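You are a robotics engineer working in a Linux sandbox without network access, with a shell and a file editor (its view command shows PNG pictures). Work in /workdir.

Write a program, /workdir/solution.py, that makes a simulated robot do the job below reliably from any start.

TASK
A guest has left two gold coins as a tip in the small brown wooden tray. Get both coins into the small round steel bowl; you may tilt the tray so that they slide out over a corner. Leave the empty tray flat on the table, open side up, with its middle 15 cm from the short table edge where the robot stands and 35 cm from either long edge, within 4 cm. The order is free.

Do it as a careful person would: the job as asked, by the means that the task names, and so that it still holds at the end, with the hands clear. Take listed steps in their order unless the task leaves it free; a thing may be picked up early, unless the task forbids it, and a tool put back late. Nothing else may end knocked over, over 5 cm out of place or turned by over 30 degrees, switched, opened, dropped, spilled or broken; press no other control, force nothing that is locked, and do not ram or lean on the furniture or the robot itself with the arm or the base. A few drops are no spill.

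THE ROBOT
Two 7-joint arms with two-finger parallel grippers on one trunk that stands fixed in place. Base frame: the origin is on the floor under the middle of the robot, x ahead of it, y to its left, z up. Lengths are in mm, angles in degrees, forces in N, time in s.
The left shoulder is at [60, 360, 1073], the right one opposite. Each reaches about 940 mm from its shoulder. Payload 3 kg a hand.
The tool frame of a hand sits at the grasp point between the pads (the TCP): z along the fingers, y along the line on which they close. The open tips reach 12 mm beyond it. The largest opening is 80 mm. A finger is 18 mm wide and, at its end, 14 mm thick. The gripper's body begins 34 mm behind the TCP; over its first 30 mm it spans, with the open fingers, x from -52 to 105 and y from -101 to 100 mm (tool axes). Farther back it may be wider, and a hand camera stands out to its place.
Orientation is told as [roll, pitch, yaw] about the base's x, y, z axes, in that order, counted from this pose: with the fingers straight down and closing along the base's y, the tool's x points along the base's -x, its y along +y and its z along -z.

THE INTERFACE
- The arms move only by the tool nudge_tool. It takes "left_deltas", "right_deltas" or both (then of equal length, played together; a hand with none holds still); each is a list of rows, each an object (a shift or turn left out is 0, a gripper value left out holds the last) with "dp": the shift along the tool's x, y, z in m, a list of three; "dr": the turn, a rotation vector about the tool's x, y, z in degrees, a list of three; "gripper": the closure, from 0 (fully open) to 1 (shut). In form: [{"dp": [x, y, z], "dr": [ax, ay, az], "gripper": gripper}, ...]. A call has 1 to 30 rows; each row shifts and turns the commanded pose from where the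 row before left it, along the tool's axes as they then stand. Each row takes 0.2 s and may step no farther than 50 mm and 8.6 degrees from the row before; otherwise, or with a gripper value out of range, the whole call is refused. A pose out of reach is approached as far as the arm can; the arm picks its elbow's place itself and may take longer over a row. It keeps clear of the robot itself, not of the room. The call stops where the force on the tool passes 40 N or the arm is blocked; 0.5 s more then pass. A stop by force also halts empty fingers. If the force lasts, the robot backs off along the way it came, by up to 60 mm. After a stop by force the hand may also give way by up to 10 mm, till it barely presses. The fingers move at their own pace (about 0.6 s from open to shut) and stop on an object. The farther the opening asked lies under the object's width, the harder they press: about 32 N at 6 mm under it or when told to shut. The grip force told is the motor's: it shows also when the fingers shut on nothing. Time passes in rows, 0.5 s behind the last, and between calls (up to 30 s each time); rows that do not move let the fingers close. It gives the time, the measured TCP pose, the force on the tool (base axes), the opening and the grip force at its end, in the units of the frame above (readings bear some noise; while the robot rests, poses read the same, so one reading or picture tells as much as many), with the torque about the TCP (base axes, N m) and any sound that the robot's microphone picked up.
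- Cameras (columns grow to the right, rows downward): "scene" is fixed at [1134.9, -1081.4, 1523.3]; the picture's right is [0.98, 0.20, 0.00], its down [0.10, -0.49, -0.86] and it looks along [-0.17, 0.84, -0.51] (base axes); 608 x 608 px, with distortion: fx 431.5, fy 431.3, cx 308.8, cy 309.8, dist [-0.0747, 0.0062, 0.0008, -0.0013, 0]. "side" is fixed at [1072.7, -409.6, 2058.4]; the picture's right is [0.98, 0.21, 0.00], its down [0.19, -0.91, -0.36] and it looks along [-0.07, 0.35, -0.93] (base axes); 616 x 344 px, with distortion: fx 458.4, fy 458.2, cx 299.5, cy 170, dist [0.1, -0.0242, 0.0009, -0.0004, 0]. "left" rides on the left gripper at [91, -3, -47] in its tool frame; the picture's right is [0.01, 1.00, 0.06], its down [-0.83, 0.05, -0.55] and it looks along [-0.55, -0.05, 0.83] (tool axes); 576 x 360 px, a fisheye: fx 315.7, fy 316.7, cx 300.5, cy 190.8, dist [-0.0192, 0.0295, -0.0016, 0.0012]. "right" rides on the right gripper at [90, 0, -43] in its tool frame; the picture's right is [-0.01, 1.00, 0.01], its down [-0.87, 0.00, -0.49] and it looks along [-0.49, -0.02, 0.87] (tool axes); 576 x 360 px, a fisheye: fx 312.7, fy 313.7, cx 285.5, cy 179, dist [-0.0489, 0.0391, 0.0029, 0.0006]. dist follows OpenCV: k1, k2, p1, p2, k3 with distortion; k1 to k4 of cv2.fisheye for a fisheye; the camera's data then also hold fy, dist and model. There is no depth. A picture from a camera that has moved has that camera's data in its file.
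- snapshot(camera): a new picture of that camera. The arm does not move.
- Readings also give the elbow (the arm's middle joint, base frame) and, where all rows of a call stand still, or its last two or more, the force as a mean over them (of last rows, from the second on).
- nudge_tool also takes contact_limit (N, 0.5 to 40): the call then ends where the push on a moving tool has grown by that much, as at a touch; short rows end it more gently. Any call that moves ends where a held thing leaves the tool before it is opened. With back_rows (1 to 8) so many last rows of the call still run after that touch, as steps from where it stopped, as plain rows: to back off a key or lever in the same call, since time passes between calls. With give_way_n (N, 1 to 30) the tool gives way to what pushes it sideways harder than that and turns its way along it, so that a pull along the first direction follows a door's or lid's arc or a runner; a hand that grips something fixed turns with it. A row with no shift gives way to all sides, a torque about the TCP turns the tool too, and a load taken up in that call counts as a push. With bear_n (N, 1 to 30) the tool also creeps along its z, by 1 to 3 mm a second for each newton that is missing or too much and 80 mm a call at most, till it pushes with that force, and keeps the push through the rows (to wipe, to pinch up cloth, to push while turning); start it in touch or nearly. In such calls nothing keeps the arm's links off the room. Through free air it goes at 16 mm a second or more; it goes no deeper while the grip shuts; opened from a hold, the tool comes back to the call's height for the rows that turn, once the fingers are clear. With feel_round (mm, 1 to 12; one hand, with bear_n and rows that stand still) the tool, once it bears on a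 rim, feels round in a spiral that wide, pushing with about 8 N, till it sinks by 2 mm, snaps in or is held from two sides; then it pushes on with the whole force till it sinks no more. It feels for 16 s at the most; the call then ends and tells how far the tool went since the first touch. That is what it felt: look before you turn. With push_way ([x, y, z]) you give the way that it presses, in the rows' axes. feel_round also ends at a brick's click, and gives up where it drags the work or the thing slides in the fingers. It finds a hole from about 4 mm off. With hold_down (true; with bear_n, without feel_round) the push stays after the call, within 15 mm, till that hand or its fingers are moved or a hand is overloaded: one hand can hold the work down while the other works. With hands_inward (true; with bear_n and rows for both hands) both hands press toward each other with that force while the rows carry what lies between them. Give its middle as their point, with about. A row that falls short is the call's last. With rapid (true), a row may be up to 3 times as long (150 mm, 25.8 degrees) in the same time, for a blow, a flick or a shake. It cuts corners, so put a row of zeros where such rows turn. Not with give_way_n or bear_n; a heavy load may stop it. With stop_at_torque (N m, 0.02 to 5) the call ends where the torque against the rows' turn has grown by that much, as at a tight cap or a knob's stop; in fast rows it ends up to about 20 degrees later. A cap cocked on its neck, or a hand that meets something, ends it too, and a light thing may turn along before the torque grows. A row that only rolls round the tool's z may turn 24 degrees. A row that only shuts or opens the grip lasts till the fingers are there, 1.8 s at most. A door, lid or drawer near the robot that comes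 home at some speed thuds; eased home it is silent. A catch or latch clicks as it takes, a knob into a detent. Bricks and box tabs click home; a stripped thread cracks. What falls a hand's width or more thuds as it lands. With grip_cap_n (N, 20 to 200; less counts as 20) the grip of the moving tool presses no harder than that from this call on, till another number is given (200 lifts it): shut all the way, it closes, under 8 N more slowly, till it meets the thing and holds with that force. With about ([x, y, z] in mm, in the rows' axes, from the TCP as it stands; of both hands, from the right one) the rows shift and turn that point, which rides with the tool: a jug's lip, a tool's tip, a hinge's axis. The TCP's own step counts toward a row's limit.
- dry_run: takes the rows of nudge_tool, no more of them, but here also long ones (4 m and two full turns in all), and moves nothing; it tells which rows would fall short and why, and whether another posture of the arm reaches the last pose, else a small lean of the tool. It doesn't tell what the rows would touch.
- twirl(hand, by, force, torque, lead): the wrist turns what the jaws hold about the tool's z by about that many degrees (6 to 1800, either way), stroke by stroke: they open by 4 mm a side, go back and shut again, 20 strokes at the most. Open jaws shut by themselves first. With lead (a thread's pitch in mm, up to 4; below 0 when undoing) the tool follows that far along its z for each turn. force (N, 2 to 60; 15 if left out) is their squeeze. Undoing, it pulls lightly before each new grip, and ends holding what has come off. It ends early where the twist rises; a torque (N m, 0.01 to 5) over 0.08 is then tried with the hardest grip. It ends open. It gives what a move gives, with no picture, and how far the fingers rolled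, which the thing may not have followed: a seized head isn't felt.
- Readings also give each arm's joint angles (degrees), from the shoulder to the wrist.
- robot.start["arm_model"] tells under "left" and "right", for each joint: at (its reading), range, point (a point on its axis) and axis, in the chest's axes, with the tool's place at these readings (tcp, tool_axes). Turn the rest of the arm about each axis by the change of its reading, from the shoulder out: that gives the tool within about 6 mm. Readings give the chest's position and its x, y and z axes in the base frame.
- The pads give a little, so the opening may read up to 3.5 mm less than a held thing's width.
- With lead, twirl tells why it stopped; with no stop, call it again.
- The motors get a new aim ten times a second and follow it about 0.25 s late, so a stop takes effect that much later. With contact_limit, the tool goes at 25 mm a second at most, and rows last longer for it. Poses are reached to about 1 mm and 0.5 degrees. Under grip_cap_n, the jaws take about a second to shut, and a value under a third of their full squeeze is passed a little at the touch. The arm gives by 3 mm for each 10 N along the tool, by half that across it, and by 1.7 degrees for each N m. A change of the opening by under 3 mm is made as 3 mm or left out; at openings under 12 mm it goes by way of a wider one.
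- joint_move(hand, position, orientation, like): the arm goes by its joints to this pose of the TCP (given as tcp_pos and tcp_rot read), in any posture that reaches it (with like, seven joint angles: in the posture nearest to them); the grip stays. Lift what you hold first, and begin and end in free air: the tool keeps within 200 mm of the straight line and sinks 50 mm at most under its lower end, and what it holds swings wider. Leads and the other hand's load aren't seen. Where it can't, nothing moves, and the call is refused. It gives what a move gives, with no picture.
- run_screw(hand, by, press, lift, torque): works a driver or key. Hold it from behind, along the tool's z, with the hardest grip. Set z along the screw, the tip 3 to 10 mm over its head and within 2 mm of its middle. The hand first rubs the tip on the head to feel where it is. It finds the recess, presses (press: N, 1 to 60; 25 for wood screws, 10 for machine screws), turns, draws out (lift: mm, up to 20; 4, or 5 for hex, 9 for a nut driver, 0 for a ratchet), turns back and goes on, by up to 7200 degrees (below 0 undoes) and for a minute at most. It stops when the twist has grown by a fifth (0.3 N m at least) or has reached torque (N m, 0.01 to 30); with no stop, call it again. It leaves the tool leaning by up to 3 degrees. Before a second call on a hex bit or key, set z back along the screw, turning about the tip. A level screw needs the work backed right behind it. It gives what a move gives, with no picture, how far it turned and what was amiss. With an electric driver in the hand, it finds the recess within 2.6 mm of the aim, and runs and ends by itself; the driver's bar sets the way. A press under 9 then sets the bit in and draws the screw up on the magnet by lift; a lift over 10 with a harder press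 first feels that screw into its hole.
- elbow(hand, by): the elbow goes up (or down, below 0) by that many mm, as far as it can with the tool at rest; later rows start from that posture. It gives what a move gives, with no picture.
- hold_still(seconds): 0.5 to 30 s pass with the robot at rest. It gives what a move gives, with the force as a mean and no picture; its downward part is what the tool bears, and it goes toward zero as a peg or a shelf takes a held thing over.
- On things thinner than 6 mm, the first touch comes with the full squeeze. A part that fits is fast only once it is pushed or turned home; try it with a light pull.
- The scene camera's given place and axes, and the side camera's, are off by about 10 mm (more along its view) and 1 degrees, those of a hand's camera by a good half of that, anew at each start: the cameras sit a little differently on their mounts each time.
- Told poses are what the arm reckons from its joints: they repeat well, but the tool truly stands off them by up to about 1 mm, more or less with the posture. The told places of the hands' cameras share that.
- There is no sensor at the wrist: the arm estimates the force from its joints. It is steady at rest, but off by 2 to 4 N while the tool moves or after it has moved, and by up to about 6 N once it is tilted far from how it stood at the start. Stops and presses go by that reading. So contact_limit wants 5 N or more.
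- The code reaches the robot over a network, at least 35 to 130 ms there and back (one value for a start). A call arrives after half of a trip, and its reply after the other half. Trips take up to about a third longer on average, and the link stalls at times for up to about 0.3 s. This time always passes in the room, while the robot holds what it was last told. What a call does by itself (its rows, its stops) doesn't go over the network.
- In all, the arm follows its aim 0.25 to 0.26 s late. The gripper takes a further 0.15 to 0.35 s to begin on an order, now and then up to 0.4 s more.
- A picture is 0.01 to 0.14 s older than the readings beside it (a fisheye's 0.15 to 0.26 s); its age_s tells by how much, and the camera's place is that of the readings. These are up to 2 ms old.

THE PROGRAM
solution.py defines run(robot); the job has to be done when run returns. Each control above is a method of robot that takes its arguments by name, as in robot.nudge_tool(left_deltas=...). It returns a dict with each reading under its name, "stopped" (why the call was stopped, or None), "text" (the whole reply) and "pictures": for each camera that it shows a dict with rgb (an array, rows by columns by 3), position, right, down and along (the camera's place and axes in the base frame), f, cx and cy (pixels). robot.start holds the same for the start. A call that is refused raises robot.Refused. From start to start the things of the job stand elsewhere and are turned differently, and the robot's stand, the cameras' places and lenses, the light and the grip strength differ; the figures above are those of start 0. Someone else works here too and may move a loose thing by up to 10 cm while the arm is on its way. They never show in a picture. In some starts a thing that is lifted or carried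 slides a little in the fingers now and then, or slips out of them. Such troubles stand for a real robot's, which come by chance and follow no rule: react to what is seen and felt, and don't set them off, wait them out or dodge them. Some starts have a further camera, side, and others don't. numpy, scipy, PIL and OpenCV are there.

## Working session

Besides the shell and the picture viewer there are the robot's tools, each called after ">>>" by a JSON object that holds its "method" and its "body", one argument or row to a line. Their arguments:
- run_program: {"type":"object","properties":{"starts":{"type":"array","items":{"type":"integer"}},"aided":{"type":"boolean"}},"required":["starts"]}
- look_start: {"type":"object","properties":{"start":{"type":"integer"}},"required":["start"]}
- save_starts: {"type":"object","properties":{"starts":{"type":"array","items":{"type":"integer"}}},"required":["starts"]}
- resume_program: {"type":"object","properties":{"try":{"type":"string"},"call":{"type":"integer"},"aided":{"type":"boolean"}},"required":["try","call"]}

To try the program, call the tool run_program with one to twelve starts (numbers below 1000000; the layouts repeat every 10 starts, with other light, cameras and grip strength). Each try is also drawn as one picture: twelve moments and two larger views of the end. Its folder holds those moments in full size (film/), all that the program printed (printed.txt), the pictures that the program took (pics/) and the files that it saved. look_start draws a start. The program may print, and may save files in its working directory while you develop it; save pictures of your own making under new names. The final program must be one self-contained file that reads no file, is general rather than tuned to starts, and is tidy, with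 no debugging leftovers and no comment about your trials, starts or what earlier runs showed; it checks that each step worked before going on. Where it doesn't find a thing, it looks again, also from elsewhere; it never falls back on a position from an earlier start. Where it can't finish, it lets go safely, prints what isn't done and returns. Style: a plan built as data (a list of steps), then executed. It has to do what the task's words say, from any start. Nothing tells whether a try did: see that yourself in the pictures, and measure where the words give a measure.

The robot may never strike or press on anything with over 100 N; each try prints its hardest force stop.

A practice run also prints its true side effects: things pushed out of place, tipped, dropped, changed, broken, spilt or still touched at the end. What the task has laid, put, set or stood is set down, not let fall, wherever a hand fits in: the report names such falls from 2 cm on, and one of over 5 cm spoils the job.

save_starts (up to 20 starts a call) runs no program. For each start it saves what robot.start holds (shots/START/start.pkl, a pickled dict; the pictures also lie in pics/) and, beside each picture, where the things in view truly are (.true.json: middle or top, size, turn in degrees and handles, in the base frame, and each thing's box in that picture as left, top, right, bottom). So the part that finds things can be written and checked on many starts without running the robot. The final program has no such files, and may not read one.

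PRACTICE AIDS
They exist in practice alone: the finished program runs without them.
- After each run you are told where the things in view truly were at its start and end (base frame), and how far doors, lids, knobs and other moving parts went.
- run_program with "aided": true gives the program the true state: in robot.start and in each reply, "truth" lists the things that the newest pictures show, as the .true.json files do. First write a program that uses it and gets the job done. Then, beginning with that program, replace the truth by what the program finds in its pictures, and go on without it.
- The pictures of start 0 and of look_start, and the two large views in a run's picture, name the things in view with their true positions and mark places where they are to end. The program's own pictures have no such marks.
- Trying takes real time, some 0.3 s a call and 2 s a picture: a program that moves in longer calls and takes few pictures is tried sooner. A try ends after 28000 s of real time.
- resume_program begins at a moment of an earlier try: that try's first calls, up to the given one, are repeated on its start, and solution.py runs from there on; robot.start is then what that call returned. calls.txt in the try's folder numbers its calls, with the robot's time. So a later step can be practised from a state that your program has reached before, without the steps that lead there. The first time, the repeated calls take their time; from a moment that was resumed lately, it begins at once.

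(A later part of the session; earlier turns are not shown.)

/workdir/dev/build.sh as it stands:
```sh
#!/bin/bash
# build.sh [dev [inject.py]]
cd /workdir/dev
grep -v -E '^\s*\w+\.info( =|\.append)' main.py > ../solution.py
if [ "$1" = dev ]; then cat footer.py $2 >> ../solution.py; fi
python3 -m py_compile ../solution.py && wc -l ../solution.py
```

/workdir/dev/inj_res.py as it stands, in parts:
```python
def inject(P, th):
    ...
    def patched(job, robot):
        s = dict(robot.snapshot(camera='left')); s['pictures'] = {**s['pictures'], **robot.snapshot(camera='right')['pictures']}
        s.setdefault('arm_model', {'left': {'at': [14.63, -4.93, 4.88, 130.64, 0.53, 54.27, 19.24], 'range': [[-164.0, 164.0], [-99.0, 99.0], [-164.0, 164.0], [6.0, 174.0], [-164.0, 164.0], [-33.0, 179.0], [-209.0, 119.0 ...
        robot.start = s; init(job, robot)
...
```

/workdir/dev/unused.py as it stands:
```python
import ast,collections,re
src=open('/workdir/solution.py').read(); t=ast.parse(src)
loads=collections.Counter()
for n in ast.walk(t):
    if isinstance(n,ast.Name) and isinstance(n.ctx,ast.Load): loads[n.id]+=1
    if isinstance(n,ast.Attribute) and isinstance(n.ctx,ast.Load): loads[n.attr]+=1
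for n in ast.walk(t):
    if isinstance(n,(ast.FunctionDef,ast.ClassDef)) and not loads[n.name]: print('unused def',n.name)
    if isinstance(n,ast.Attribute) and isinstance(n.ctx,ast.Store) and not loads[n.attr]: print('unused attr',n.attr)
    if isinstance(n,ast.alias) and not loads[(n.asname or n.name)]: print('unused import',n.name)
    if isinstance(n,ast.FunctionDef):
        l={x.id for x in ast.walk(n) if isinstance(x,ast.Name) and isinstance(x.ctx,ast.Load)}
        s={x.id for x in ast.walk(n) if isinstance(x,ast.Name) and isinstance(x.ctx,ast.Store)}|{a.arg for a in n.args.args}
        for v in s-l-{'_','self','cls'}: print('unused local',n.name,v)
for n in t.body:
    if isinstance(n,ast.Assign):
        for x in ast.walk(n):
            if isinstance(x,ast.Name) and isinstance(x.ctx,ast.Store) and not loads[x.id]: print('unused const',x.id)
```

```bash
cd /workdir/dev && sed -i "s/s = dict(robot.snapshot(camera='left')); s\['pictures'\] = {\*\*s\['pictures'\],/s = dict(robot.nudge_tool(left_deltas=[{}], right_deltas=[{}])); s.setdefault('chest position', [0.2, 0, 1073]); s['pictures'] = {**robot.snapshot(camera='left')['pictures'],/" inj_res.py && cut -c1-260 inj_res.py | head -6 && ./build.sh dev inj_res.py
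```

```text
def inject(P, th):
    init = Job.__init__
    def patched(job, robot):
        s = dict(robot.nudge_tool(left_deltas=[{}], right_deltas=[{}])); s.setdefault('chest position', [0.2, 0, 1073]); s['pictures'] = {**robot.snapshot(camera='left')['pictures'], **robot.snapshot(camera='right')['pictures']}
        s.setdefault('arm_model', {'left': {'at': [14.63, -4.93, 4.88, 130.64, 0.53, 54.27, 19.24], 'range': [[-164.0, 164.0], [-99.0, 99.0], [-164.0, 164.0], [6.0, 174.0], [-164.0, 164.0], [-33.0, 179.0], [-209.0, 119.0]], 'point': [[60.0, 360.0, 0.0], [60.0,
1526 ../solution.py
```

>>> {"method": "resume_program", "body": {
  "try": "010_start45",
  "call": 85,
  "aided": true
}}

```text
start 45: the program ran to its end; ended at 224 s after 69 calls; force stops 0; side effects: none; picture: runs/017_start45/film.png
truly, at the start (base frame, mm): coin middle [676.0, -76.0, 755.0], turned 5.0 degrees; small steel bowl middle [719.0, 72.0, 769.0], turned -12.0 degrees; coin middle [725.0, -72.0, 755.0], turned 5.0 degrees; bill tray middle [701.0, -74.0, 761.0], turned 5.0 degrees; nozzle cap middle [813.0, 174.0, 937.0], turned 10.0 degrees; ketchup bottle middle [813.0, 174.0, 830.0], turned 10.0 degrees; jar cap middle [895.0, 196.0, 824.0], turned 89.0 degrees; chilli flakes jar middle [895.0, 196.0, 781.0], turned 89.0 degrees; jar cap middle [896.0, 34.0, 824.0], turned 154.0 degrees
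truly, at the end (base frame, mm): coin middle [725.0, 140.0, 757.0], turned -40.0 degrees; small steel bowl middle [729.0, 140.0, 769.0], turned -13.0 degrees; coin middle [740.0, 144.0, 755.0], turned 57.0 degrees; bill tray middle [566.0, 104.0, 761.0], turned 5.0 degrees; first aisle table top [1012.0, 145.0, 750.0], turned 5.0 degrees; nozzle cap middle [813.0, 174.0, 937.0], turned 10.0 degrees
put both coins into the bowl: the coin had to be dragged into the open first
Done: both coins are in the bowl, and the tray lies at its place.
goal [565.3 103.5] z 750.3 cpu 17 pics 26
```

```bash
cd /workdir/runs && grep -n -A2 -E "topple|drag" 017_start45/trace.txt | cut -c1-160
```

```text
20:25 nearby/look_for_coins/topple_coin/travel/go l 153.0 [659.3, 126.9, 813.1] [-0.2, 5.7] Fz 1.1 w 0.0 
21:26 seek_coins/nearby/look_for_coins/topple_coin/lower l 155.6 [659.5, 127.0, 780.2] [-0.2, 5.7] Fz 0.7 w 0.0 
22:27 seek_coins/nearby/look_for_coins/topple_coin/go l 157.4 [677.2, 129.1, 780.3] [0.3, 5.7] Fz -0.8 w 0.0 
23-      > coin [684.0, 125.0, 751.0] -29.0 0
24-28 look_for_coins/look/travel/rise/go l 159.1 [677.8, 129.3, 812.4] [0.3, 5.7] Fz -1.0 w 0.0 
--
27:31 transfer/drag_coin/travel/park/go l 165.0 [469.9, 369.6, 1083.3] [-10.1, -35.0] Fz -1.1 w 79.7 
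28:32 fill_bowl/transfer/drag_coin/travel/go r 169.0 [674.7, 118.8, 812.4] [-0.1, 40.0] Fz 1.3 w 0.0 
29:33 fill_bowl/transfer/drag_coin/touch_down/lower r 172.0 [672.5, 118.4, 772.5] [-0.1, 40.0] Fz 1.7 w 0.0 
30:34 fill_bowl/transfer/drag_coin/touch_down/lower r 174.7 [674.1, 119.5, 764.4] [0.1, 40.0] Fz 3.0 w 0.0 stopped in row 10 (right hand): the force on the tool
31:35 fill_bowl/transfer/drag_coin/touch_down r 175.5 [673.7, 119.5, 764.3] [0.1, 40.0] Fz 4.6 w 0.0 
32:36 fill_bowl/transfer/drag_coin r 177.9 [657.3, 110.1, 764.5] [0.1, 40.0] Fz 3.2 w 0.0 
33-      > coin [670.0, 118.0, 751.0] -29.0 0
34-37 let_go/rise/go r 179.7 [657.4, 109.7, 811.9] [0.1, 40.0] Fz -0.7 w 0.0 
```

>>> {"method": "resume_program", "body": {
  "try": "013_start48",
  "call": 118,
  "aided": true
}}

```text
start 48: the program ran to its end; ended at 354 s after 128 calls; force stops 0; side effects: none; picture: runs/018_start48/film.png
truly, at the start (base frame, mm): coin middle [695.0, -124.0, 756.0], turned 1.0 degrees; small steel bowl middle [771.0, 88.0, 769.0], turned 125.0 degrees; coin middle [749.0, -123.0, 756.0], turned 1.0 degrees; bill tray middle [722.0, -123.0, 762.0], turned 1.0 degrees; first aisle table top [1049.0, 71.0, 750.0], turned 1.0 degrees; nozzle cap middle [886.0, 22.0, 937.0], turned -13.0 degrees; ketchup bottle middle [886.0, 22.0, 830.0], turned -13.0 degrees
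truly, at the end (base frame, mm): coin middle [793.0, 93.0, 757.0], turned 18.0 degrees; small steel bowl middle [790.0, 94.0, 769.0], turned 125.0 degrees; coin middle [792.0, 96.0, 755.0], turned -66.0 degrees; bill tray middle [599.0, 65.0, 762.0], turned 1.0 degrees; first aisle table top [1049.0, 71.0, 750.0], turned 1.0 degrees
Done: both coins are in the bowl, and the tray lies at its place.
goal [598.   65.1] z 749.9 cpu 30 pics 51
```

```bash
cd /workdir/dev && grep -c topple ../runs/018_start48/trace.txt; ./build.sh && python3 unused.py | grep -v __init__; awk 'length>100' ../solution.py; grep -n -i -E "truth|open\(|pickle|\.info|start [0-9]|trial|debug" ../solution.py; cp ../solution.py final_b.py; sed -n 1195,1470p ../solution.py
```

```text
0
1469 ../solution.py
unused def run
791:    def in_the_open(self, view, coin):
802:        return [coin for coin in coins if self.in_the_open(view, coin)]
1249:            if cost < IMPOSSIBLE and scene.in_the_open(view, coin):
1326:        self.confirm(near or not scene.in_the_open(view, coin), "coin", coin.xy)
        for pose in tilts:
            level = arms.pose(hand)
            arms.go({hand: pose}, GENTLE)
            arms.play({hand: [{}] * 5})
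            arms.go({hand: level}, GENTLE)
        self.let_go()
        scene.tray = place

    # Coins that have slipped out.

    def note_loss(self, source, spot):
        """A coin was lost between these places. It may now rest on or against a wall there."""
        tray, bowl = self.scene.tray, self.scene.bowl
        crossing = min(np.linspace(source, spot, 50), key=tray.wall_gap)
        local = tray.axes @ (crossing - tray.xy)
        outward = tray.axes * np.copysign(1, local)[:, None]
        sides = outward[np.argsort(tray.size / 2 - np.abs(local))]
        remedies = [partial(self.tilt_tray, side) for side in (*sides, sides[0])]
        at_bowl = bool(length(spot - bowl.xy) < bowl.radius)
        remedies.insert(0 if at_bowl else 2, partial(self.shift_bowl, source))
        self.remedies = remedies + self.remedies
        self.lost_over_bowl |= at_bowl
        self.lost_at.insert(0, spot)

    def tilt_tray(self, side):
        """Draw that side of the tray back and raise it: a coin on or at its wall falls flat."""
        scene = self.scene
        self.inspect("tray")
        back = Tray(scene.tray.xy - 45 * side, scene.tray.yaw, scene.tray.size)
        fits = scene.tray_room(back) > 8 and scene.table.inset(back.xy) > 90
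        self.carry_tray(back if fits else scene.tray, raised=side)

    def shift_bowl(self, away_from):
        """Push the bowl a little, once only: a coin that leans on it falls flat."""
        arms, scene = self.arms, self.scene
        if self.bowl_shifted:
            return
        self.inspect("bowl")
        hand, pose = self.better_hand(lambda h: scene.bowl_push(h, away_from),
                                      "no hand can shift the bowl")
        self.travel(hand, with_z(pose, scene.table.z + HOVER), 18)
        if arms.lower(hand, pose, GENTLE):
            raise Failed("the fingers met something beside the bowl")
        self.bowl_shifted = True
        for far in (BOWL_SHIFT + 8, BOWL_SHIFT):
            arms.go({hand: shifted_by(pose, far * heading(pose[3]))}, GENTLE)
        self.inspect("bowl")

    def topple_coin(self, view):
        """Push a coin over that this view shows on its edge. Returns whether there was one."""
        arms, scene = self.arms, self.scene
        upright = find_upright_coins(view, scene.table)
        for (coin, facing), hand in itertools.product(upright, (view.hand, OTHER[view.hand])):
            cost, (pose, end) = scene.topple(hand, coin, facing)
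            if cost < IMPOSSIBLE and scene.in_the_open(view, coin):
                self.travel(hand, with_z(pose, scene.table.z + HOVER), 0)
                if arms.lower(hand, pose, GENTLE):
                    raise Failed("the fingers met something beside the coin")
                arms.go({hand: end}, GENTLE)
                return True
        return False

    # The coins.

    def bowl_cost(self, hand):
        return self.scene.release(hand)[0] + 5 * (hand != self.working)

    def coin_hand(self):
        return min(HANDS, key=self.bowl_cost)

    def look_for_coins(self, spots, ways):
        for way, spot in itertools.product(ways, spots):
            view, _ = self.look(spot, way, self.coin_hand())
            if self.topple_coin(view):
                view, _ = self.look(spot, way, self.coin_hand())
            if coins := self.scene.loose_coins(view):
                return coins
        return []

    def seek_coins(self):
        """Coins outside the bowl: in the tray and where one was lost, then all over the table."""
        scene, table = self.scene, self.scene.table

        def nearby():
            return (scene.loose_coins(self.inspect("tray", self.coin_hand()))
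                    or self.look_for_coins([*self.lost_at[:1], scene.tray.xy], WAYS_TO_LOOK))

        coins = [] if self.misses >= 4 and self.remedies else nearby()
        while self.remedies and not coins:
            self.misses = 0
            self.remedies.pop(0)()
            coins = nearby()
        offsets = combinations((220, 0, -220), (80, 250, 420)).T
        spots = table.edge + offsets @ heading([table.yaw + 90, table.yaw])
        return coins or self.look_for_coins(spots, WAYS_TO_LOOK[:1])

    def touch_down(self, hand, pose):
        """Lower the fingertips onto the surface that they should meet in this pose."""
        arms = self.arms
        if not arms.lower(hand, with_z(pose, pose[2] + 7), GENTLE):
            for _ in range(2):
                touched = arms.lower(hand, with_z(pose, pose[2] - 8), CREEP)
                if arms.pose(hand)[2] < pose[2] + 1.5:
                    break
            if touched and arms.pose(hand)[2] < pose[2] + 6:
                arms.play({hand: [{"dp": [0.0, 0.0, 0.0008]}]})
                return
        raise Failed("the fingertips didn't touch where they should")

    def drag_coin(self, coin, others, opening):
        arms, scene = self.arms, self.scene
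        hand, (pose, end) = self.better_hand(lambda h: scene.drag(h, coin, others, opening),
                                             "no hand can get at the coin")
        self.travel(hand, with_z(pose, scene.table.z + HOVER), 0)
        self.touch_down(hand, pose)
        arms.play(arms.line({hand: with_z(end, arms.pose(hand)[2])}, 2 * CREEP), bear_n=4)

    def holds_coin(self, hand):
        return abs(self.arms.opening(hand) - 2 * COIN_RADIUS + 1.5) < 7

    def carry_coin(self, hand, target, step):
        for pose in self.scene.route(hand, target, stay_low=True):
            self.arms.go({hand: pose}, step)
            if not self.holds_coin(hand):
                raise Failed("the coin slipped out")

    def take_coin(self, hand, coin, pose, opening):
        arms, scene = self.arms, self.scene
        self.travel(hand, with_z(pose, scene.table.z + HOVER), opening)
        view = self.snap(hand)
        near = [c for c in scene.loose_coins(view) if length(c.xy - coin.xy) < 5]
        self.confirm(near or not scene.in_the_open(view, coin), "coin", coin.xy)
        if near:
            pose[:2] += (near[0].xy - coin.xy) / 2
        self.touch_down(hand, pose)
        rest = arms.pose(hand)
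        lifted = scene.table.z + scene.bowl.height + 6 + TIP
        if scene.tray.distance(coin.xy) > 0:
            floor = scene.table.z + Tray.WALL
            rest = np.array([*scene.tray.xy, floor + TIP, wrapped(scene.tray.yaw, 180), 0])

        def put_in_tray():
            if self.holds_coin(hand):
                arms.go({hand: with_z(arms.pose(hand), lifted + 3)}, CARRY / 2)
                self.carry_coin(hand, with_z(rest, lifted), CARRY)
                arms.lower(hand, with_z(rest, rest[2] + 3), GENTLE)
            else:
                self.note_loss(coin.xy, arms.pose(hand)[:2])
            if arms.opening(hand) > 0.3:
                arms.grip(hand, arms.opening(hand) + 6)

        self.unload = put_in_tray
        arms.grip(hand, 0)
        if not self.holds_coin(hand):
            raise Failed("the fingers didn't close on the coin")
        self.carry_coin(hand, with_z(pose, lifted), CARRY / 2)

    def drop_in_bowl(self, hand):
        arms, scene = self.arms, self.scene
        cost, pose = scene.release(hand)
        if cost >= IMPOSSIBLE:
            raise Failed(f"the {hand} hand can't get into the bowl")
        dip = COIN_RADIUS * np.sin(np.radians(abs(pose[4])))
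        self.carry_coin(hand, with_z(pose, pose[2] - RELEASE + scene.bowl.height + 6 + dip), CARRY)
        self.confirm(shows_rim(self.snap(hand), scene.table, scene.bowl), "bowl", scene.bowl.xy)
        arms.lower(hand, pose, GENTLE)
        if not self.holds_coin(hand):
            return
        if arms.pose(hand)[2] > pose[2] + 8:
            raise Failed("the fingers met the bowl's rim")
        arms.grip(hand, arms.opening(hand) + 6)
        arms.grip(hand, 14)                     # narrow, so that the bowl isn't lifted along
        if self.holds_coin(hand):
            raise Failed("the coin stayed between the fingers")

    def transfer(self, coins):
        """Put the nearest of these coins into the bowl. After misses, vary the coin and grip."""
        scene = self.scene
        others = sorted(coins, key=lambda c: length(c.xy - scene.bowl.xy))
        coin = others.pop(self.misses // 3 % len(others))
        opening = 2 * coin.radius + 9 + 5 * (self.misses % 2)
        pinches = {hand: scene.pinch(hand, coin, others, opening) for hand in HANDS}
        hand = min(HANDS, key=lambda h: pinches[h][0] + min(self.bowl_cost(h), IMPOSSIBLE / 2))
        self.misses += 1
        if pinches[hand][0] >= IMPOSSIBLE or self.misses % 3 == 0:
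            self.drag_coin(coin, others, opening)
            raise Failed("the coin had to be dragged into the open first")
        self.take_coin(hand, coin, pinches[hand][1], opening)
        self.misses = 0
        if self.delivered + len(coins) >= COINS:
            self.lost_at, self.remedies = [], []
        if not self.lost_at or scene.tray.distance(coin.xy) > 0:
            self.lost_over_bowl = False         # the lost coin has turned up
        self.drop_in_bowl(hand)
        self.unload = None
        self.check_bowl()
        self.delivered += 1

    def check_bowl(self):
        scene = self.scene
        further = (self.look(scene.bowl.xy, way)[0] for way in WAYS_TO_LOOK[:0:-1])
        views = itertools.chain([self.inspect("bowl")], further)
        if not any(shows_coin_in_bowl(view, scene.table, scene.bowl) for view in views):
            raise Failed("no coin shows in the bowl")

    def fill_bowl(self):
        view = self.inspect("bowl", self.coin_hand())
        first_may_be_in = self.lost_over_bowl and not self.delivered
        if first_may_be_in and shows_coin_in_bowl(view, self.scene.table, self.scene.bowl):
            self.delivered, self.lost_over_bowl = 1, False
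        while self.delivered < COINS:
            if coins := self.seek_coins():
                self.transfer(coins)
            elif self.lost_over_bowl:
                self.check_bowl()
                print("A coin fell over the bowl and shows nowhere else; it is taken to be in it.")
                return
            else:
                raise Hopeless("no further coin is to be seen outside the bowl")

    def leave_no_coin(self):
        spots = [self.scene.bowl.xy, self.scene.tray.xy]
        if coins := self.look_for_coins(spots, (WAYS_TO_LOOK[0], WAYS_TO_LOOK[-1])):
            self.transfer(coins)
            raise Failed("a coin was still outside the bowl")


# ---------------------------------------------------------------- the plan

@dataclass
class Step:
    aim: str
    action: Callable[[Job], None]
    tries: int
    vital: bool = False     # the steps after it make no sense without it


PLAN = [
    Step("find the table, the tray and the bowl", Job.survey, 3, vital=True),
    Step("lay the tray at its place", Job.place_tray, 7),
    Step("put both coins into the bowl", Job.fill_bowl, 24),
    Step("see that no coin is left outside", Job.leave_no_coin, 5),
    Step("lay the tray at its place", Job.place_tray, 4),
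]
LAST_STEP = Step("take the hands clear", Job.clear_hands, 3)


def attempt(job, step):
    """Try a step until it works, each time from empty hands. Returns what was amiss, or None."""
    trouble = None
    for _ in range(step.tries):
        try:
            job.let_go()
            step.action(job)
            return None
        except (Failed, job.robot.Refused) as error:
            trouble = str(error)
            print(f"{step.aim}: {trouble}")
            if isinstance(error, Hopeless):
                break
    return trouble


def run(robot):
    job = Job(robot)
    troubles = {step.aim: "not begun" for step in PLAN}
    try:
        for step in PLAN:
            troubles[step.aim] = attempt(job, step)
            if troubles[step.aim] and step.vital:
                break
    finally:
        troubles[LAST_STEP.aim] = attempt(job, LAST_STEP)
    undone = [f"Not done: {aim} ({trouble})." for aim, trouble in troubles.items() if trouble]
    print("\n".join(undone) or "Done: both coins are in the bowl, and the tray lies at its place.")
```

>>> {"method": "run_program", "body": {
  "starts": [20130,31241,42352,53463,64574,75685,86796,97807,108918,119029,220135,331249]
}}

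```text
start 20130: the program ran to its end; ended at 113 s after 76 calls; force stops 0; side effects: none; picture: runs/019_start20130/film.png
truly, at the start (base frame, mm): coin middle [698.0, -236.0, 754.0], turned -5.0 degrees; small steel bowl middle [666.0, 103.0, 767.0], turned 5.0 degrees; coin middle [751.0, -241.0, 754.0], turned -5.0 degrees; bill tray middle [725.0, -238.0, 760.0], turned -5.0 degrees; first aisle table top [1069.0, -75.0, 749.0], turned -5.0 degrees; nozzle cap middle [867.0, -107.0, 936.0], turned 32.0 degrees; jar cap middle [936.0, 6.0, 822.0], turned 67.0 degrees; ketchup bottle middle [867.0, -107.0, 829.0], turned 32.0 degrees; chilli flakes jar middle [936.0, 6.0, 780.0], turned 67.0 degrees
truly, at the end (base frame, mm): coin middle [666.0, 104.0, 755.0], turned -1.0 degrees; small steel bowl middle [666.0, 103.0, 767.0], turned 5.0 degrees; coin middle [666.0, 104.0, 754.0], turned 0.0 degrees; bill tray middle [621.0, -39.0, 760.0], turned -5.0 degrees; first aisle table top [1069.0, -75.0, 749.0], turned -5.0 degrees
Done: both coins are in the bowl, and the tray lies at its place.

start 31241: the program ran to its end; ended at 128 s after 96 calls; force stops 0; side effects: none; picture: runs/019_start31241/film.png
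truly, at the start (base frame, mm): coin middle [686.0, -220.0, 753.0], turned -5.0 degrees; small steel bowl middle [770.0, 4.0, 767.0], turned 13.0 degrees; coin middle [734.0, -224.0, 753.0], turned -5.0 degrees; bill tray middle [710.0, -222.0, 759.0], turned -5.0 degrees; first aisle table top [1054.0, -59.0, 748.0], turned -5.0 degrees; nozzle cap middle [870.0, -27.0, 935.0], turned -11.0 degrees
truly, at the end (base frame, mm): coin middle [768.0, 7.0, 753.0], turned -45.0 degrees; small steel bowl middle [770.0, 5.0, 767.0], turned 13.0 degrees; coin middle [770.0, 6.0, 755.0], turned -17.0 degrees; bill tray middle [609.0, -22.0, 759.0], turned -4.0 degrees; first aisle table top [1054.0, -59.0, 748.0], turned -5.0 degrees
put both coins into the bowl: stopped in row 5 (right hand): the held thing left the tool; the commanded pose is now the measured one
Done: both coins are in the bowl, and the tray lies at its place.

start 42352: the program ran to its end; ended at 160 s after 101 calls; force stops 0; side effects: none; picture: runs/019_start42352/film.png
truly, at the start (base frame, mm): coin middle [718.0, -101.0, 747.0], turned 4.0 degrees; small steel bowl middle [793.0, 219.0, 760.0], turned -64.0 degrees; coin middle [769.0, -98.0, 747.0], turned 4.0 degrees; bill tray middle [743.0, -100.0, 753.0], turned 4.0 degrees; first aisle table top [1061.0, 111.0, 741.0], turned 4.0 degrees; nozzle cap middle [866.0, 45.0, 928.0], turned -14.0 degrees; ketchup bottle middle [866.0, 45.0, 821.0], turned -14.0 degrees
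truly, at the end (base frame, mm): coin middle [789.0, 217.0, 748.0], turned 22.0 degrees; small steel bowl middle [792.0, 217.0, 760.0], turned -62.0 degrees; coin middle [784.0, 218.0, 746.0], turned -94.0 degrees; bill tray middle [612.0, 82.0, 753.0], turned 4.0 degrees; first aisle table top [1061.0, 111.0, 741.0], turned 4.0 degrees
put both coins into the bowl: stopped in row 4 (left hand): the held thing left the tool; the commanded pose is now the measured one
put both coins into the bowl: the coin had to be dragged into the open first
Done: both coins are in the bowl, and the tray lies at its place.

start 53463: the program ran to its end; ended at 129 s after 90 calls; force stops 0; side effects: none; picture: runs/019_start53463/film.png
truly, at the start (base frame, mm): coin middle [671.0, -124.0, 756.0], turned -2.0 degrees; small steel bowl middle [774.0, 136.0, 769.0], turned 163.0 degrees; coin middle [725.0, -126.0, 756.0], turned -2.0 degrees; bill tray middle [698.0, -125.0, 762.0], turned -2.0 degrees; first aisle table top [1034.0, 54.0, 751.0], turned -2.0 degrees; nozzle cap middle [850.0, 24.0, 938.0], turned -63.0 degrees; ketchup bottle middle [850.0, 24.0, 831.0], turned -63.0 degrees; jar cap middle [946.0, 151.0, 824.0], turned 46.0 degrees; jar cap middle [943.0, 0.0, 824.0], turned -147.0 degrees; chilli flakes jar middle [946.0, 151.0, 782.0], turned 46.0 degrees
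truly, at the end (base frame, mm): coin middle [771.0, 137.0, 758.0], turned -6.0 degrees; small steel bowl middle [773.0, 136.0, 769.0], turned 163.0 degrees; coin middle [770.0, 137.0, 756.0], turned 8.0 degrees; bill tray middle [586.0, 69.0, 762.0], turned -2.0 degrees; first aisle table top [1034.0, 54.0, 751.0], turned -2.0 degrees
put both coins into the bowl: stopped in row 9 (left hand): the held thing left the tool; the commanded pose is now the measured one
Done: both coins are in the bowl, and the tray lies at its place.

start 64574: the program ran to its end; ended at 114 s after 77 calls; force stops 0; side effects: none; picture: runs/019_start64574/film.png
truly, at the start (base frame, mm): coin middle [684.0, -218.0, 743.0], turned -5.0 degrees; small steel bowl middle [775.0, 75.0, 757.0], turned 67.0 degrees; coin middle [731.0, -223.0, 743.0], turned -5.0 degrees; bill tray middle [708.0, -221.0, 749.0], turned -5.0 degrees; first aisle table top [1053.0, -61.0, 738.0], turned -5.0 degrees; nozzle cap middle [884.0, 5.0, 925.0], turned -54.0 degrees; ketchup bottle middle [884.0, 5.0, 818.0], turned -54.0 degrees
truly, at the end (base frame, mm): coin middle [777.0, 76.0, 746.0], turned 20.0 degrees; small steel bowl middle [774.0, 74.0, 757.0], turned 67.0 degrees; coin middle [774.0, 74.0, 744.0], turned 15.0 degrees; bill tray middle [612.0, -16.0, 749.0], turned -6.0 degrees; first aisle table top [1053.0, -61.0, 738.0], turned -5.0 degrees
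Done: both coins are in the bowl, and the tray lies at its place.

start 75685: the program ran to its end; ended at 111 s after 80 calls; force stops 0; side effects: none; picture: runs/019_start75685/film.png
truly, at the start (base frame, mm): coin middle [676.0, -76.0, 755.0], turned 5.0 degrees; small steel bowl middle [719.0, 72.0, 769.0], turned -12.0 degrees; coin middle [725.0, -72.0, 755.0], turned 5.0 degrees; bill tray middle [701.0, -74.0, 761.0], turned 5.0 degrees; nozzle cap middle [813.0, 174.0, 937.0], turned 10.0 degrees; ketchup bottle middle [813.0, 174.0, 830.0], turned 10.0 degrees; jar cap middle [895.0, 196.0, 824.0], turned 89.0 degrees; chilli flakes jar middle [895.0, 196.0, 781.0], turned 89.0 degrees
truly, at the end (base frame, mm): coin middle [720.0, 75.0, 757.0], turned -6.0 degrees; small steel bowl middle [718.0, 74.0, 769.0], turned -12.0 degrees; coin middle [719.0, 74.0, 755.0], turned -1.0 degrees; bill tray middle [563.0, 109.0, 761.0], turned 5.0 degrees; nozzle cap middle [813.0, 174.0, 937.0], turned 10.0 degrees
Done: both coins are in the bowl, and the tray lies at its place.

start 86796: the program ran to its end; ended at 117 s after 78 calls; force stops 0; side effects: none; picture: runs/019_start86796/film.png
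truly, at the start (base frame, mm): coin middle [640.0, -208.0, 747.0], turned -4.0 degrees; small steel bowl middle [787.0, 60.0, 760.0], turned -103.0 degrees; coin middle [693.0, -211.0, 747.0], turned -4.0 degrees; bill tray middle [666.0, -210.0, 754.0], turned -4.0 degrees; first aisle table top [1008.0, -43.0, 742.0], turned -4.0 degrees; nozzle cap middle [830.0, -49.0, 929.0], turned 7.0 degrees; ketchup bottle middle [830.0, -49.0, 822.0], turned 7.0 degrees
truly, at the end (base frame, mm): coin middle [793.0, 59.0, 749.0], turned 5.0 degrees; small steel bowl middle [790.0, 61.0, 760.0], turned -102.0 degrees; coin middle [787.0, 58.0, 747.0], turned -14.0 degrees; bill tray middle [561.0, -11.0, 754.0], turned -4.0 degrees; first aisle table top [1008.0, -43.0, 742.0], turned -4.0 degrees
Done: both coins are in the bowl, and the tray lies at its place.

start 97807: the program ran to its end; ended at 109 s after 77 calls; force stops 0; side effects: none; picture: runs/019_start97807/film.png
truly, at the start (base frame, mm): coin middle [723.0, -105.0, 751.0], turned 2.0 degrees; small steel bowl middle [662.0, 209.0, 765.0], turned -20.0 degrees; coin middle [772.0, -103.0, 751.0], turned 2.0 degrees; bill tray middle [747.0, -104.0, 757.0], turned 2.0 degrees; first aisle table top [1070.0, 99.0, 746.0], turned 2.0 degrees; nozzle cap middle [860.0, 135.0, 933.0], turned -31.0 degrees; ketchup bottle middle [860.0, 135.0, 826.0], turned -31.0 degrees
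truly, at the end (base frame, mm): coin middle [662.0, 208.0, 753.0], turned -4.0 degrees; small steel bowl middle [662.0, 209.0, 765.0], turned -20.0 degrees; coin middle [661.0, 209.0, 751.0], turned 12.0 degrees; bill tray middle [622.0, 82.0, 757.0], turned 2.0 degrees; first aisle table top [1070.0, 99.0, 746.0], turned 2.0 degrees
Done: both coins are in the bowl, and the tray lies at its place.

start 108918: the program ran to its end; ended at 112 s after 77 calls; force stops 0; side effects: none; picture: runs/019_start108918/film.png
truly, at the start (base frame, mm): coin middle [695.0, -124.0, 756.0], turned 1.0 degrees; small steel bowl middle [771.0, 88.0, 769.0], turned 125.0 degrees; coin middle [749.0, -123.0, 756.0], turned 1.0 degrees; bill tray middle [722.0, -124.0, 762.0], turned 1.0 degrees; first aisle table top [1049.0, 71.0, 750.0], turned 1.0 degrees; nozzle cap middle [886.0, 22.0, 937.0], turned -13.0 degrees; ketchup bottle middle [886.0, 22.0, 830.0], turned -13.0 degrees; jar cap middle [975.0, 159.0, 824.0], turned 50.0 degrees
truly, at the end (base frame, mm): coin middle [769.0, 88.0, 757.0], turned 10.0 degrees; small steel bowl middle [771.0, 88.0, 769.0], turned 125.0 degrees; coin middle [770.0, 87.0, 755.0], turned 6.0 degrees; bill tray middle [601.0, 66.0, 762.0], turned 0.0 degrees; first aisle table top [1049.0, 71.0, 750.0], turned 1.0 degrees
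Done: both coins are in the bowl, and the tray lies at its place.

start 119029: the program ran to its end; ended at 108 s after 76 calls; force stops 0; side effects: none; picture: runs/019_start119029/film.png
truly, at the start (base frame, mm): coin middle [714.0, -122.0, 746.0], turned 0.0 degrees; small steel bowl middle [800.0, -12.0, 759.0], turned 108.0 degrees; coin middle [765.0, -122.0, 746.0], turned 0.0 degrees; bill tray middle [739.0, -122.0, 752.0], turned 0.0 degrees; first aisle table top [1069.0, 68.0, 741.0], turned 0.0 degrees
truly, at the end (base frame, mm): coin middle [798.0, -12.0, 748.0], turned -15.0 degrees; small steel bowl middle [799.0, -11.0, 759.0], turned 107.0 degrees; coin middle [796.0, -10.0, 746.0], turned -20.0 degrees; bill tray middle [621.0, 69.0, 752.0], turned -1.0 degrees; first aisle table top [1069.0, 68.0, 741.0], turned 0.0 degrees
Done: both coins are in the bowl, and the tray lies at its place.

start 220135: the program ran to its end; ended at 110 s after 78 calls; force stops 0; side effects: none; picture: runs/019_start220135/film.png
truly, at the start (base frame, mm): coin middle [676.0, -76.0, 755.0], turned 5.0 degrees; small steel bowl middle [719.0, 72.0, 769.0], turned -12.0 degrees; coin middle [725.0, -72.0, 755.0], turned 5.0 degrees; bill tray middle [701.0, -74.0, 761.0], turned 5.0 degrees; first aisle table top [1012.0, 145.0, 750.0], turned 5.0 degrees; nozzle cap middle [813.0, 174.0, 937.0], turned 10.0 degrees; ketchup bottle middle [813.0, 174.0, 830.0], turned 10.0 degrees; jar cap middle [895.0, 196.0, 824.0], turned 89.0 degrees
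truly, at the end (base frame, mm): coin middle [711.0, 76.0, 757.0], turned -7.0 degrees; small steel bowl middle [714.0, 76.0, 769.0], turned -14.0 degrees; coin middle [714.0, 74.0, 755.0], turned -3.0 degrees; bill tray middle [573.0, 100.0, 761.0], turned 5.0 degrees; first aisle table top [1012.0, 145.0, 750.0], turned 5.0 degrees; nozzle cap middle [813.0, 174.0, 937.0], turned 10.0 degrees
Done: both coins are in the bowl, and the tray lies at its place.

start 331249: the program ran to its end; ended at 124 s after 86 calls; force stops 0; side effects: none; picture: runs/019_start331249/film.png
truly, at the start (base frame, mm): coin middle [714.0, -122.0, 746.0], turned 0.0 degrees; small steel bowl middle [800.0, -12.0, 759.0], turned 108.0 degrees; coin middle [765.0, -122.0, 746.0], turned 0.0 degrees; bill tray middle [739.0, -122.0, 752.0], turned 0.0 degrees; first aisle table top [1069.0, 68.0, 741.0], turned 0.0 degrees; nozzle cap middle [907.0, 40.0, 928.0], turned -28.0 degrees
truly, at the end (base frame, mm): coin middle [801.0, -14.0, 748.0], turned -16.0 degrees; small steel bowl middle [801.0, -13.0, 759.0], turned 107.0 degrees; coin middle [802.0, -13.0, 746.0], turned -11.0 degrees; bill tray middle [616.0, 72.0, 752.0], turned 0.0 degrees; first aisle table top [1069.0, 68.0, 741.0], turned 0.0 degrees
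Done: both coins are in the bowl, and the tray lies at its place.
```

>>> {"method": "run_program", "body": {
  "starts": [400310,411421,422532,433643,444754,455865,466976,477087,488198,499209,500312,511426]
}}

```text
start 400310: the program ran to its end; ended at 110 s after 78 calls; force stops 0; side effects: none; picture: runs/020_start400310/film.png
truly, at the start (base frame, mm): coin middle [698.0, -236.0, 754.0], turned -5.0 degrees; small steel bowl middle [666.0, 103.0, 767.0], turned 5.0 degrees; coin middle [751.0, -240.0, 754.0], turned -5.0 degrees; bill tray middle [725.0, -238.0, 760.0], turned -5.0 degrees; first aisle table top [1069.0, -75.0, 749.0], turned -5.0 degrees
truly, at the end (base frame, mm): coin middle [666.0, 104.0, 755.0], turned 0.0 degrees; small steel bowl middle [666.0, 103.0, 767.0], turned 5.0 degrees; coin middle [662.0, 102.0, 754.0], turned -14.0 degrees; bill tray middle [621.0, -41.0, 760.0], turned -5.0 degrees; first aisle table top [1069.0, -75.0, 749.0], turned -5.0 degrees
Done: both coins are in the bowl, and the tray lies at its place.

start 411421: the program ran to its end; ended at 106 s after 76 calls; force stops 0; side effects: none; picture: runs/020_start411421/film.png
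truly, at the start (base frame, mm): coin middle [686.0, -220.0, 753.0], turned -5.0 degrees; small steel bowl middle [770.0, 4.0, 767.0], turned 13.0 degrees; coin middle [734.0, -224.0, 753.0], turned -5.0 degrees; bill tray middle [710.0, -222.0, 759.0], turned -5.0 degrees; first aisle table top [1054.0, -59.0, 748.0], turned -5.0 degrees; nozzle cap middle [870.0, -27.0, 935.0], turned -11.0 degrees; ketchup bottle middle [870.0, -27.0, 828.0], turned -11.0 degrees
truly, at the end (base frame, mm): coin middle [767.0, 2.0, 755.0], turned -42.0 degrees; small steel bowl middle [769.0, 3.0, 767.0], turned 13.0 degrees; coin middle [767.0, 3.0, 753.0], turned -36.0 degrees; bill tray middle [612.0, -26.0, 759.0], turned -5.0 degrees; first aisle table top [1054.0, -59.0, 748.0], turned -5.0 degrees
Done: both coins are in the bowl, and the tray lies at its place.

start 422532: the program ran to its end; ended at 115 s after 77 calls; force stops 0; side effects: none; picture: runs/020_start422532/film.png
truly, at the start (base frame, mm): coin middle [718.0, -101.0, 747.0], turned 4.0 degrees; small steel bowl middle [793.0, 219.0, 760.0], turned -64.0 degrees; coin middle [769.0, -98.0, 747.0], turned 4.0 degrees; bill tray middle [743.0, -100.0, 753.0], turned 4.0 degrees; first aisle table top [1061.0, 111.0, 741.0], turned 4.0 degrees
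truly, at the end (base frame, mm): coin middle [790.0, 219.0, 748.0], turned 33.0 degrees; small steel bowl middle [793.0, 219.0, 760.0], turned -64.0 degrees; coin middle [794.0, 219.0, 746.0], turned 18.0 degrees; bill tray middle [612.0, 84.0, 753.0], turned 3.0 degrees; first aisle table top [1061.0, 111.0, 741.0], turned 4.0 degrees
Done: both coins are in the bowl, and the tray lies at its place.

start 433643: the program ran to its end; ended at 132 s after 85 calls; force stops 0; side effects: none; picture: runs/020_start433643/film.png
truly, at the start (base frame, mm): coin middle [671.0, -124.0, 756.0], turned -2.0 degrees; small steel bowl middle [774.0, 136.0, 769.0], turned 163.0 degrees; coin middle [725.0, -126.0, 756.0], turned -2.0 degrees; bill tray middle [698.0, -125.0, 762.0], turned -2.0 degrees; first aisle table top [1034.0, 54.0, 751.0], turned -2.0 degrees; nozzle cap middle [850.0, 24.0, 938.0], turned -63.0 degrees; ketchup bottle middle [850.0, 24.0, 831.0], turned -63.0 degrees
truly, at the end (base frame, mm): coin middle [772.0, 132.0, 758.0], turned 1.0 degrees; small steel bowl middle [773.0, 135.0, 769.0], turned 162.0 degrees; coin middle [772.0, 135.0, 756.0], turned 2.0 degrees; bill tray middle [587.0, 68.0, 762.0], turned -2.0 degrees; first aisle table top [1034.0, 54.0, 751.0], turned -2.0 degrees
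see that no coin is left outside: no hand can get at the coin
Done: both coins are in the bowl, and the tray lies at its place.

start 444754: the program ran to its end; ended at 114 s after 78 calls; force stops 0; side effects: none; picture: runs/020_start444754/film.png
truly, at the start (base frame, mm): coin middle [684.0, -218.0, 743.0], turned -5.0 degrees; small steel bowl middle [775.0, 75.0, 757.0], turned 67.0 degrees; coin middle [732.0, -222.0, 743.0], turned -5.0 degrees; bill tray middle [708.0, -220.0, 749.0], turned -5.0 degrees; first aisle table top [1053.0, -61.0, 738.0], turned -5.0 degrees; nozzle cap middle [884.0, 6.0, 925.0], turned -54.0 degrees; ketchup bottle middle [884.0, 6.0, 818.0], turned -54.0 degrees
truly, at the end (base frame, mm): coin middle [774.0, 73.0, 746.0], turned 20.0 degrees; small steel bowl middle [774.0, 74.0, 757.0], turned 67.0 degrees; coin middle [775.0, 75.0, 744.0], turned 20.0 degrees; bill tray middle [607.0, -20.0, 749.0], turned -5.0 degrees; first aisle table top [1053.0, -61.0, 738.0], turned -5.0 degrees
Done: both coins are in the bowl, and the tray lies at its place.

start 455865: the program ran to its end; ended at 288 s after 196 calls; force stops 0; side effects: none; picture: runs/020_start455865/film.png
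truly, at the start (base frame, mm): coin middle [676.0, -76.0, 755.0], turned 5.0 degrees; small steel bowl middle [719.0, 72.0, 769.0], turned -12.0 degrees; coin middle [725.0, -72.0, 755.0], turned 5.0 degrees; bill tray middle [701.0, -74.0, 761.0], turned 5.0 degrees; nozzle cap middle [813.0, 174.0, 937.0], turned 10.0 degrees; ketchup bottle middle [813.0, 174.0, 830.0], turned 10.0 degrees; jar cap middle [896.0, 196.0, 824.0], turned 89.0 degrees; jar cap middle [896.0, 33.0, 824.0], turned 154.0 degrees; chilli flakes jar middle [896.0, 196.0, 781.0], turned 89.0 degrees
truly, at the end (base frame, mm): coin middle [726.0, 68.0, 757.0], turned -39.0 degrees; small steel bowl middle [730.0, 70.0, 769.0], turned -12.0 degrees; bill tray middle [565.0, 103.0, 761.0], turned 5.0 degrees; first aisle table top [1012.0, 145.0, 750.0], turned 5.0 degrees; nozzle cap middle [813.0, 174.0, 937.0], turned 10.0 degrees
put both coins into the bowl: stopped in row 5 (right hand): the held thing left the tool; the commanded pose is now the measured one
put both coins into the bowl: stopped in row 7 (right hand): the held thing left the tool; the commanded pose is now the measured one
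put both coins into the bowl: the coin had to be dragged into the open first
Done: both coins are in the bowl, and the tray lies at its place.

start 466976: the program ran to its end; ended at 113 s after 77 calls; force stops 0; side effects: none; picture: runs/020_start466976/film.png
truly, at the start (base frame, mm): coin middle [640.0, -208.0, 747.0], turned -4.0 degrees; small steel bowl middle [787.0, 61.0, 760.0], turned -103.0 degrees; coin middle [693.0, -211.0, 747.0], turned -4.0 degrees; bill tray middle [666.0, -209.0, 754.0], turned -4.0 degrees; first aisle table top [1008.0, -43.0, 742.0], turned -4.0 degrees; nozzle cap middle [830.0, -49.0, 929.0], turned 7.0 degrees; ketchup bottle middle [830.0, -49.0, 822.0], turned 7.0 degrees
truly, at the end (base frame, mm): coin middle [783.0, 60.0, 749.0], turned -9.0 degrees; small steel bowl middle [784.0, 59.0, 760.0], turned -102.0 degrees; coin middle [785.0, 59.0, 747.0], turned 7.0 degrees; bill tray middle [562.0, -8.0, 754.0], turned -4.0 degrees; first aisle table top [1008.0, -43.0, 742.0], turned -4.0 degrees
Done: both coins are in the bowl, and the tray lies at its place.

start 477087: the program ran to its end; ended at 112 s after 77 calls; force stops 0; side effects: none; picture: runs/020_start477087/film.png
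truly, at the start (base frame, mm): coin middle [722.0, -105.0, 751.0], turned 2.0 degrees; small steel bowl middle [662.0, 209.0, 765.0], turned -20.0 degrees; coin middle [772.0, -103.0, 751.0], turned 2.0 degrees; bill tray middle [747.0, -104.0, 757.0], turned 2.0 degrees; nozzle cap middle [860.0, 135.0, 933.0], turned -31.0 degrees; ketchup bottle middle [860.0, 135.0, 826.0], turned -31.0 degrees
truly, at the end (base frame, mm): coin middle [660.0, 210.0, 753.0], turned 0.0 degrees; small steel bowl middle [662.0, 209.0, 765.0], turned -20.0 degrees; coin middle [665.0, 209.0, 751.0], turned 34.0 degrees; bill tray middle [623.0, 83.0, 757.0], turned 2.0 degrees; first aisle table top [1070.0, 98.0, 746.0], turned 2.0 degrees
Done: both coins are in the bowl, and the tray lies at its place.

start 488198: the program ran to its end; ended at 108 s after 77 calls; force stops 0; side effects: none; picture: runs/020_start488198/film.png
truly, at the start (base frame, mm): coin middle [695.0, -124.0, 756.0], turned 1.0 degrees; small steel bowl middle [771.0, 88.0, 769.0], turned 125.0 degrees; coin middle [749.0, -123.0, 756.0], turned 1.0 degrees; bill tray middle [722.0, -123.0, 762.0], turned 1.0 degrees; first aisle table top [1049.0, 71.0, 750.0], turned 1.0 degrees; nozzle cap middle [886.0, 22.0, 937.0], turned -13.0 degrees; ketchup bottle middle [886.0, 22.0, 830.0], turned -13.0 degrees; jar cap middle [975.0, 160.0, 824.0], turned 50.0 degrees; fork middle [1017.0, 89.0, 838.0], turned 141.0 degrees
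truly, at the end (base frame, mm): coin middle [771.0, 88.0, 757.0], turned 12.0 degrees; small steel bowl middle [771.0, 88.0, 769.0], turned 125.0 degrees; coin middle [770.0, 87.0, 755.0], turned 12.0 degrees; bill tray middle [599.0, 64.0, 762.0], turned 1.0 degrees; first aisle table top [1049.0, 71.0, 750.0], turned 1.0 degrees
Done: both coins are in the bowl, and the tray lies at its place.

start 499209: the program ran to its end; ended at 113 s after 78 calls; force stops 0; side effects: none; picture: runs/020_start499209/film.png
truly, at the start (base frame, mm): coin middle [714.0, -122.0, 746.0], turned 0.0 degrees; small steel bowl middle [800.0, -12.0, 759.0], turned 108.0 degrees; coin middle [765.0, -122.0, 746.0], turned 0.0 degrees; bill tray middle [739.0, -122.0, 752.0], turned 0.0 degrees; first aisle table top [1069.0, 68.0, 741.0], turned 0.0 degrees; nozzle cap middle [907.0, 40.0, 928.0], turned -28.0 degrees
truly, at the end (base frame, mm): coin middle [796.0, -8.0, 748.0], turned -21.0 degrees; small steel bowl middle [798.0, -9.0, 759.0], turned 106.0 degrees; coin middle [797.0, -10.0, 746.0], turned -13.0 degrees; bill tray middle [621.0, 69.0, 752.0], turned 0.0 degrees
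Done: both coins are in the bowl, and the tray lies at its place.

start 500312: the program ran to its end; ended at 118 s after 81 calls; force stops 0; side effects: none; picture: runs/020_start500312/film.png
truly, at the start (base frame, mm): coin middle [718.0, -101.0, 747.0], turned 4.0 degrees; small steel bowl middle [793.0, 219.0, 760.0], turned -64.0 degrees; coin middle [769.0, -98.0, 747.0], turned 4.0 degrees; bill tray middle [743.0, -100.0, 753.0], turned 4.0 degrees; first aisle table top [1061.0, 111.0, 741.0], turned 4.0 degrees; nozzle cap middle [866.0, 45.0, 928.0], turned -14.0 degrees; ketchup bottle middle [866.0, 45.0, 821.0], turned -14.0 degrees; jar cap middle [977.0, 201.0, 815.0], turned 29.0 degrees
truly, at the end (base frame, mm): coin middle [792.0, 217.0, 748.0], turned 23.0 degrees; small steel bowl middle [793.0, 218.0, 760.0], turned -63.0 degrees; coin middle [790.0, 218.0, 746.0], turned 19.0 degrees; bill tray middle [613.0, 83.0, 753.0], turned 4.0 degrees; first aisle table top [1061.0, 111.0, 741.0], turned 4.0 degrees
Done: both coins are in the bowl, and the tray lies at its place.

start 511426: the program ran to its end; ended at 114 s after 77 calls; force stops 0; side effects: none; picture: runs/020_start511426/film.png
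truly, at the start (base frame, mm): coin middle [640.0, -208.0, 747.0], turned -4.0 degrees; small steel bowl middle [787.0, 60.0, 760.0], turned -103.0 degrees; coin middle [693.0, -211.0, 747.0], turned -4.0 degrees; bill tray middle [666.0, -210.0, 754.0], turned -4.0 degrees; first aisle table top [1008.0, -43.0, 742.0], turned -4.0 degrees; nozzle cap middle [830.0, -49.0, 929.0], turned 7.0 degrees; ketchup bottle middle [830.0, -49.0, 822.0], turned 7.0 degrees; jar cap middle [902.0, 40.0, 816.0], turned 101.0 degrees; chilli flakes jar middle [902.0, 40.0, 773.0], turned 101.0 degrees; jar cap middle [914.0, -71.0, 816.0], turned -161.0 degrees; fork middle [981.0, -3.0, 824.0], turned 139.0 degrees
truly, at the end (base frame, mm): coin middle [790.0, 62.0, 749.0], turned 5.0 degrees; small steel bowl middle [787.0, 61.0, 760.0], turned -104.0 degrees; coin middle [787.0, 62.0, 747.0], turned -9.0 degrees; bill tray middle [562.0, -10.0, 754.0], turned -4.0 degrees; first aisle table top [1008.0, -43.0, 742.0], turned -4.0 degrees
Done: both coins are in the bowl, and the tray lies at its place.
```

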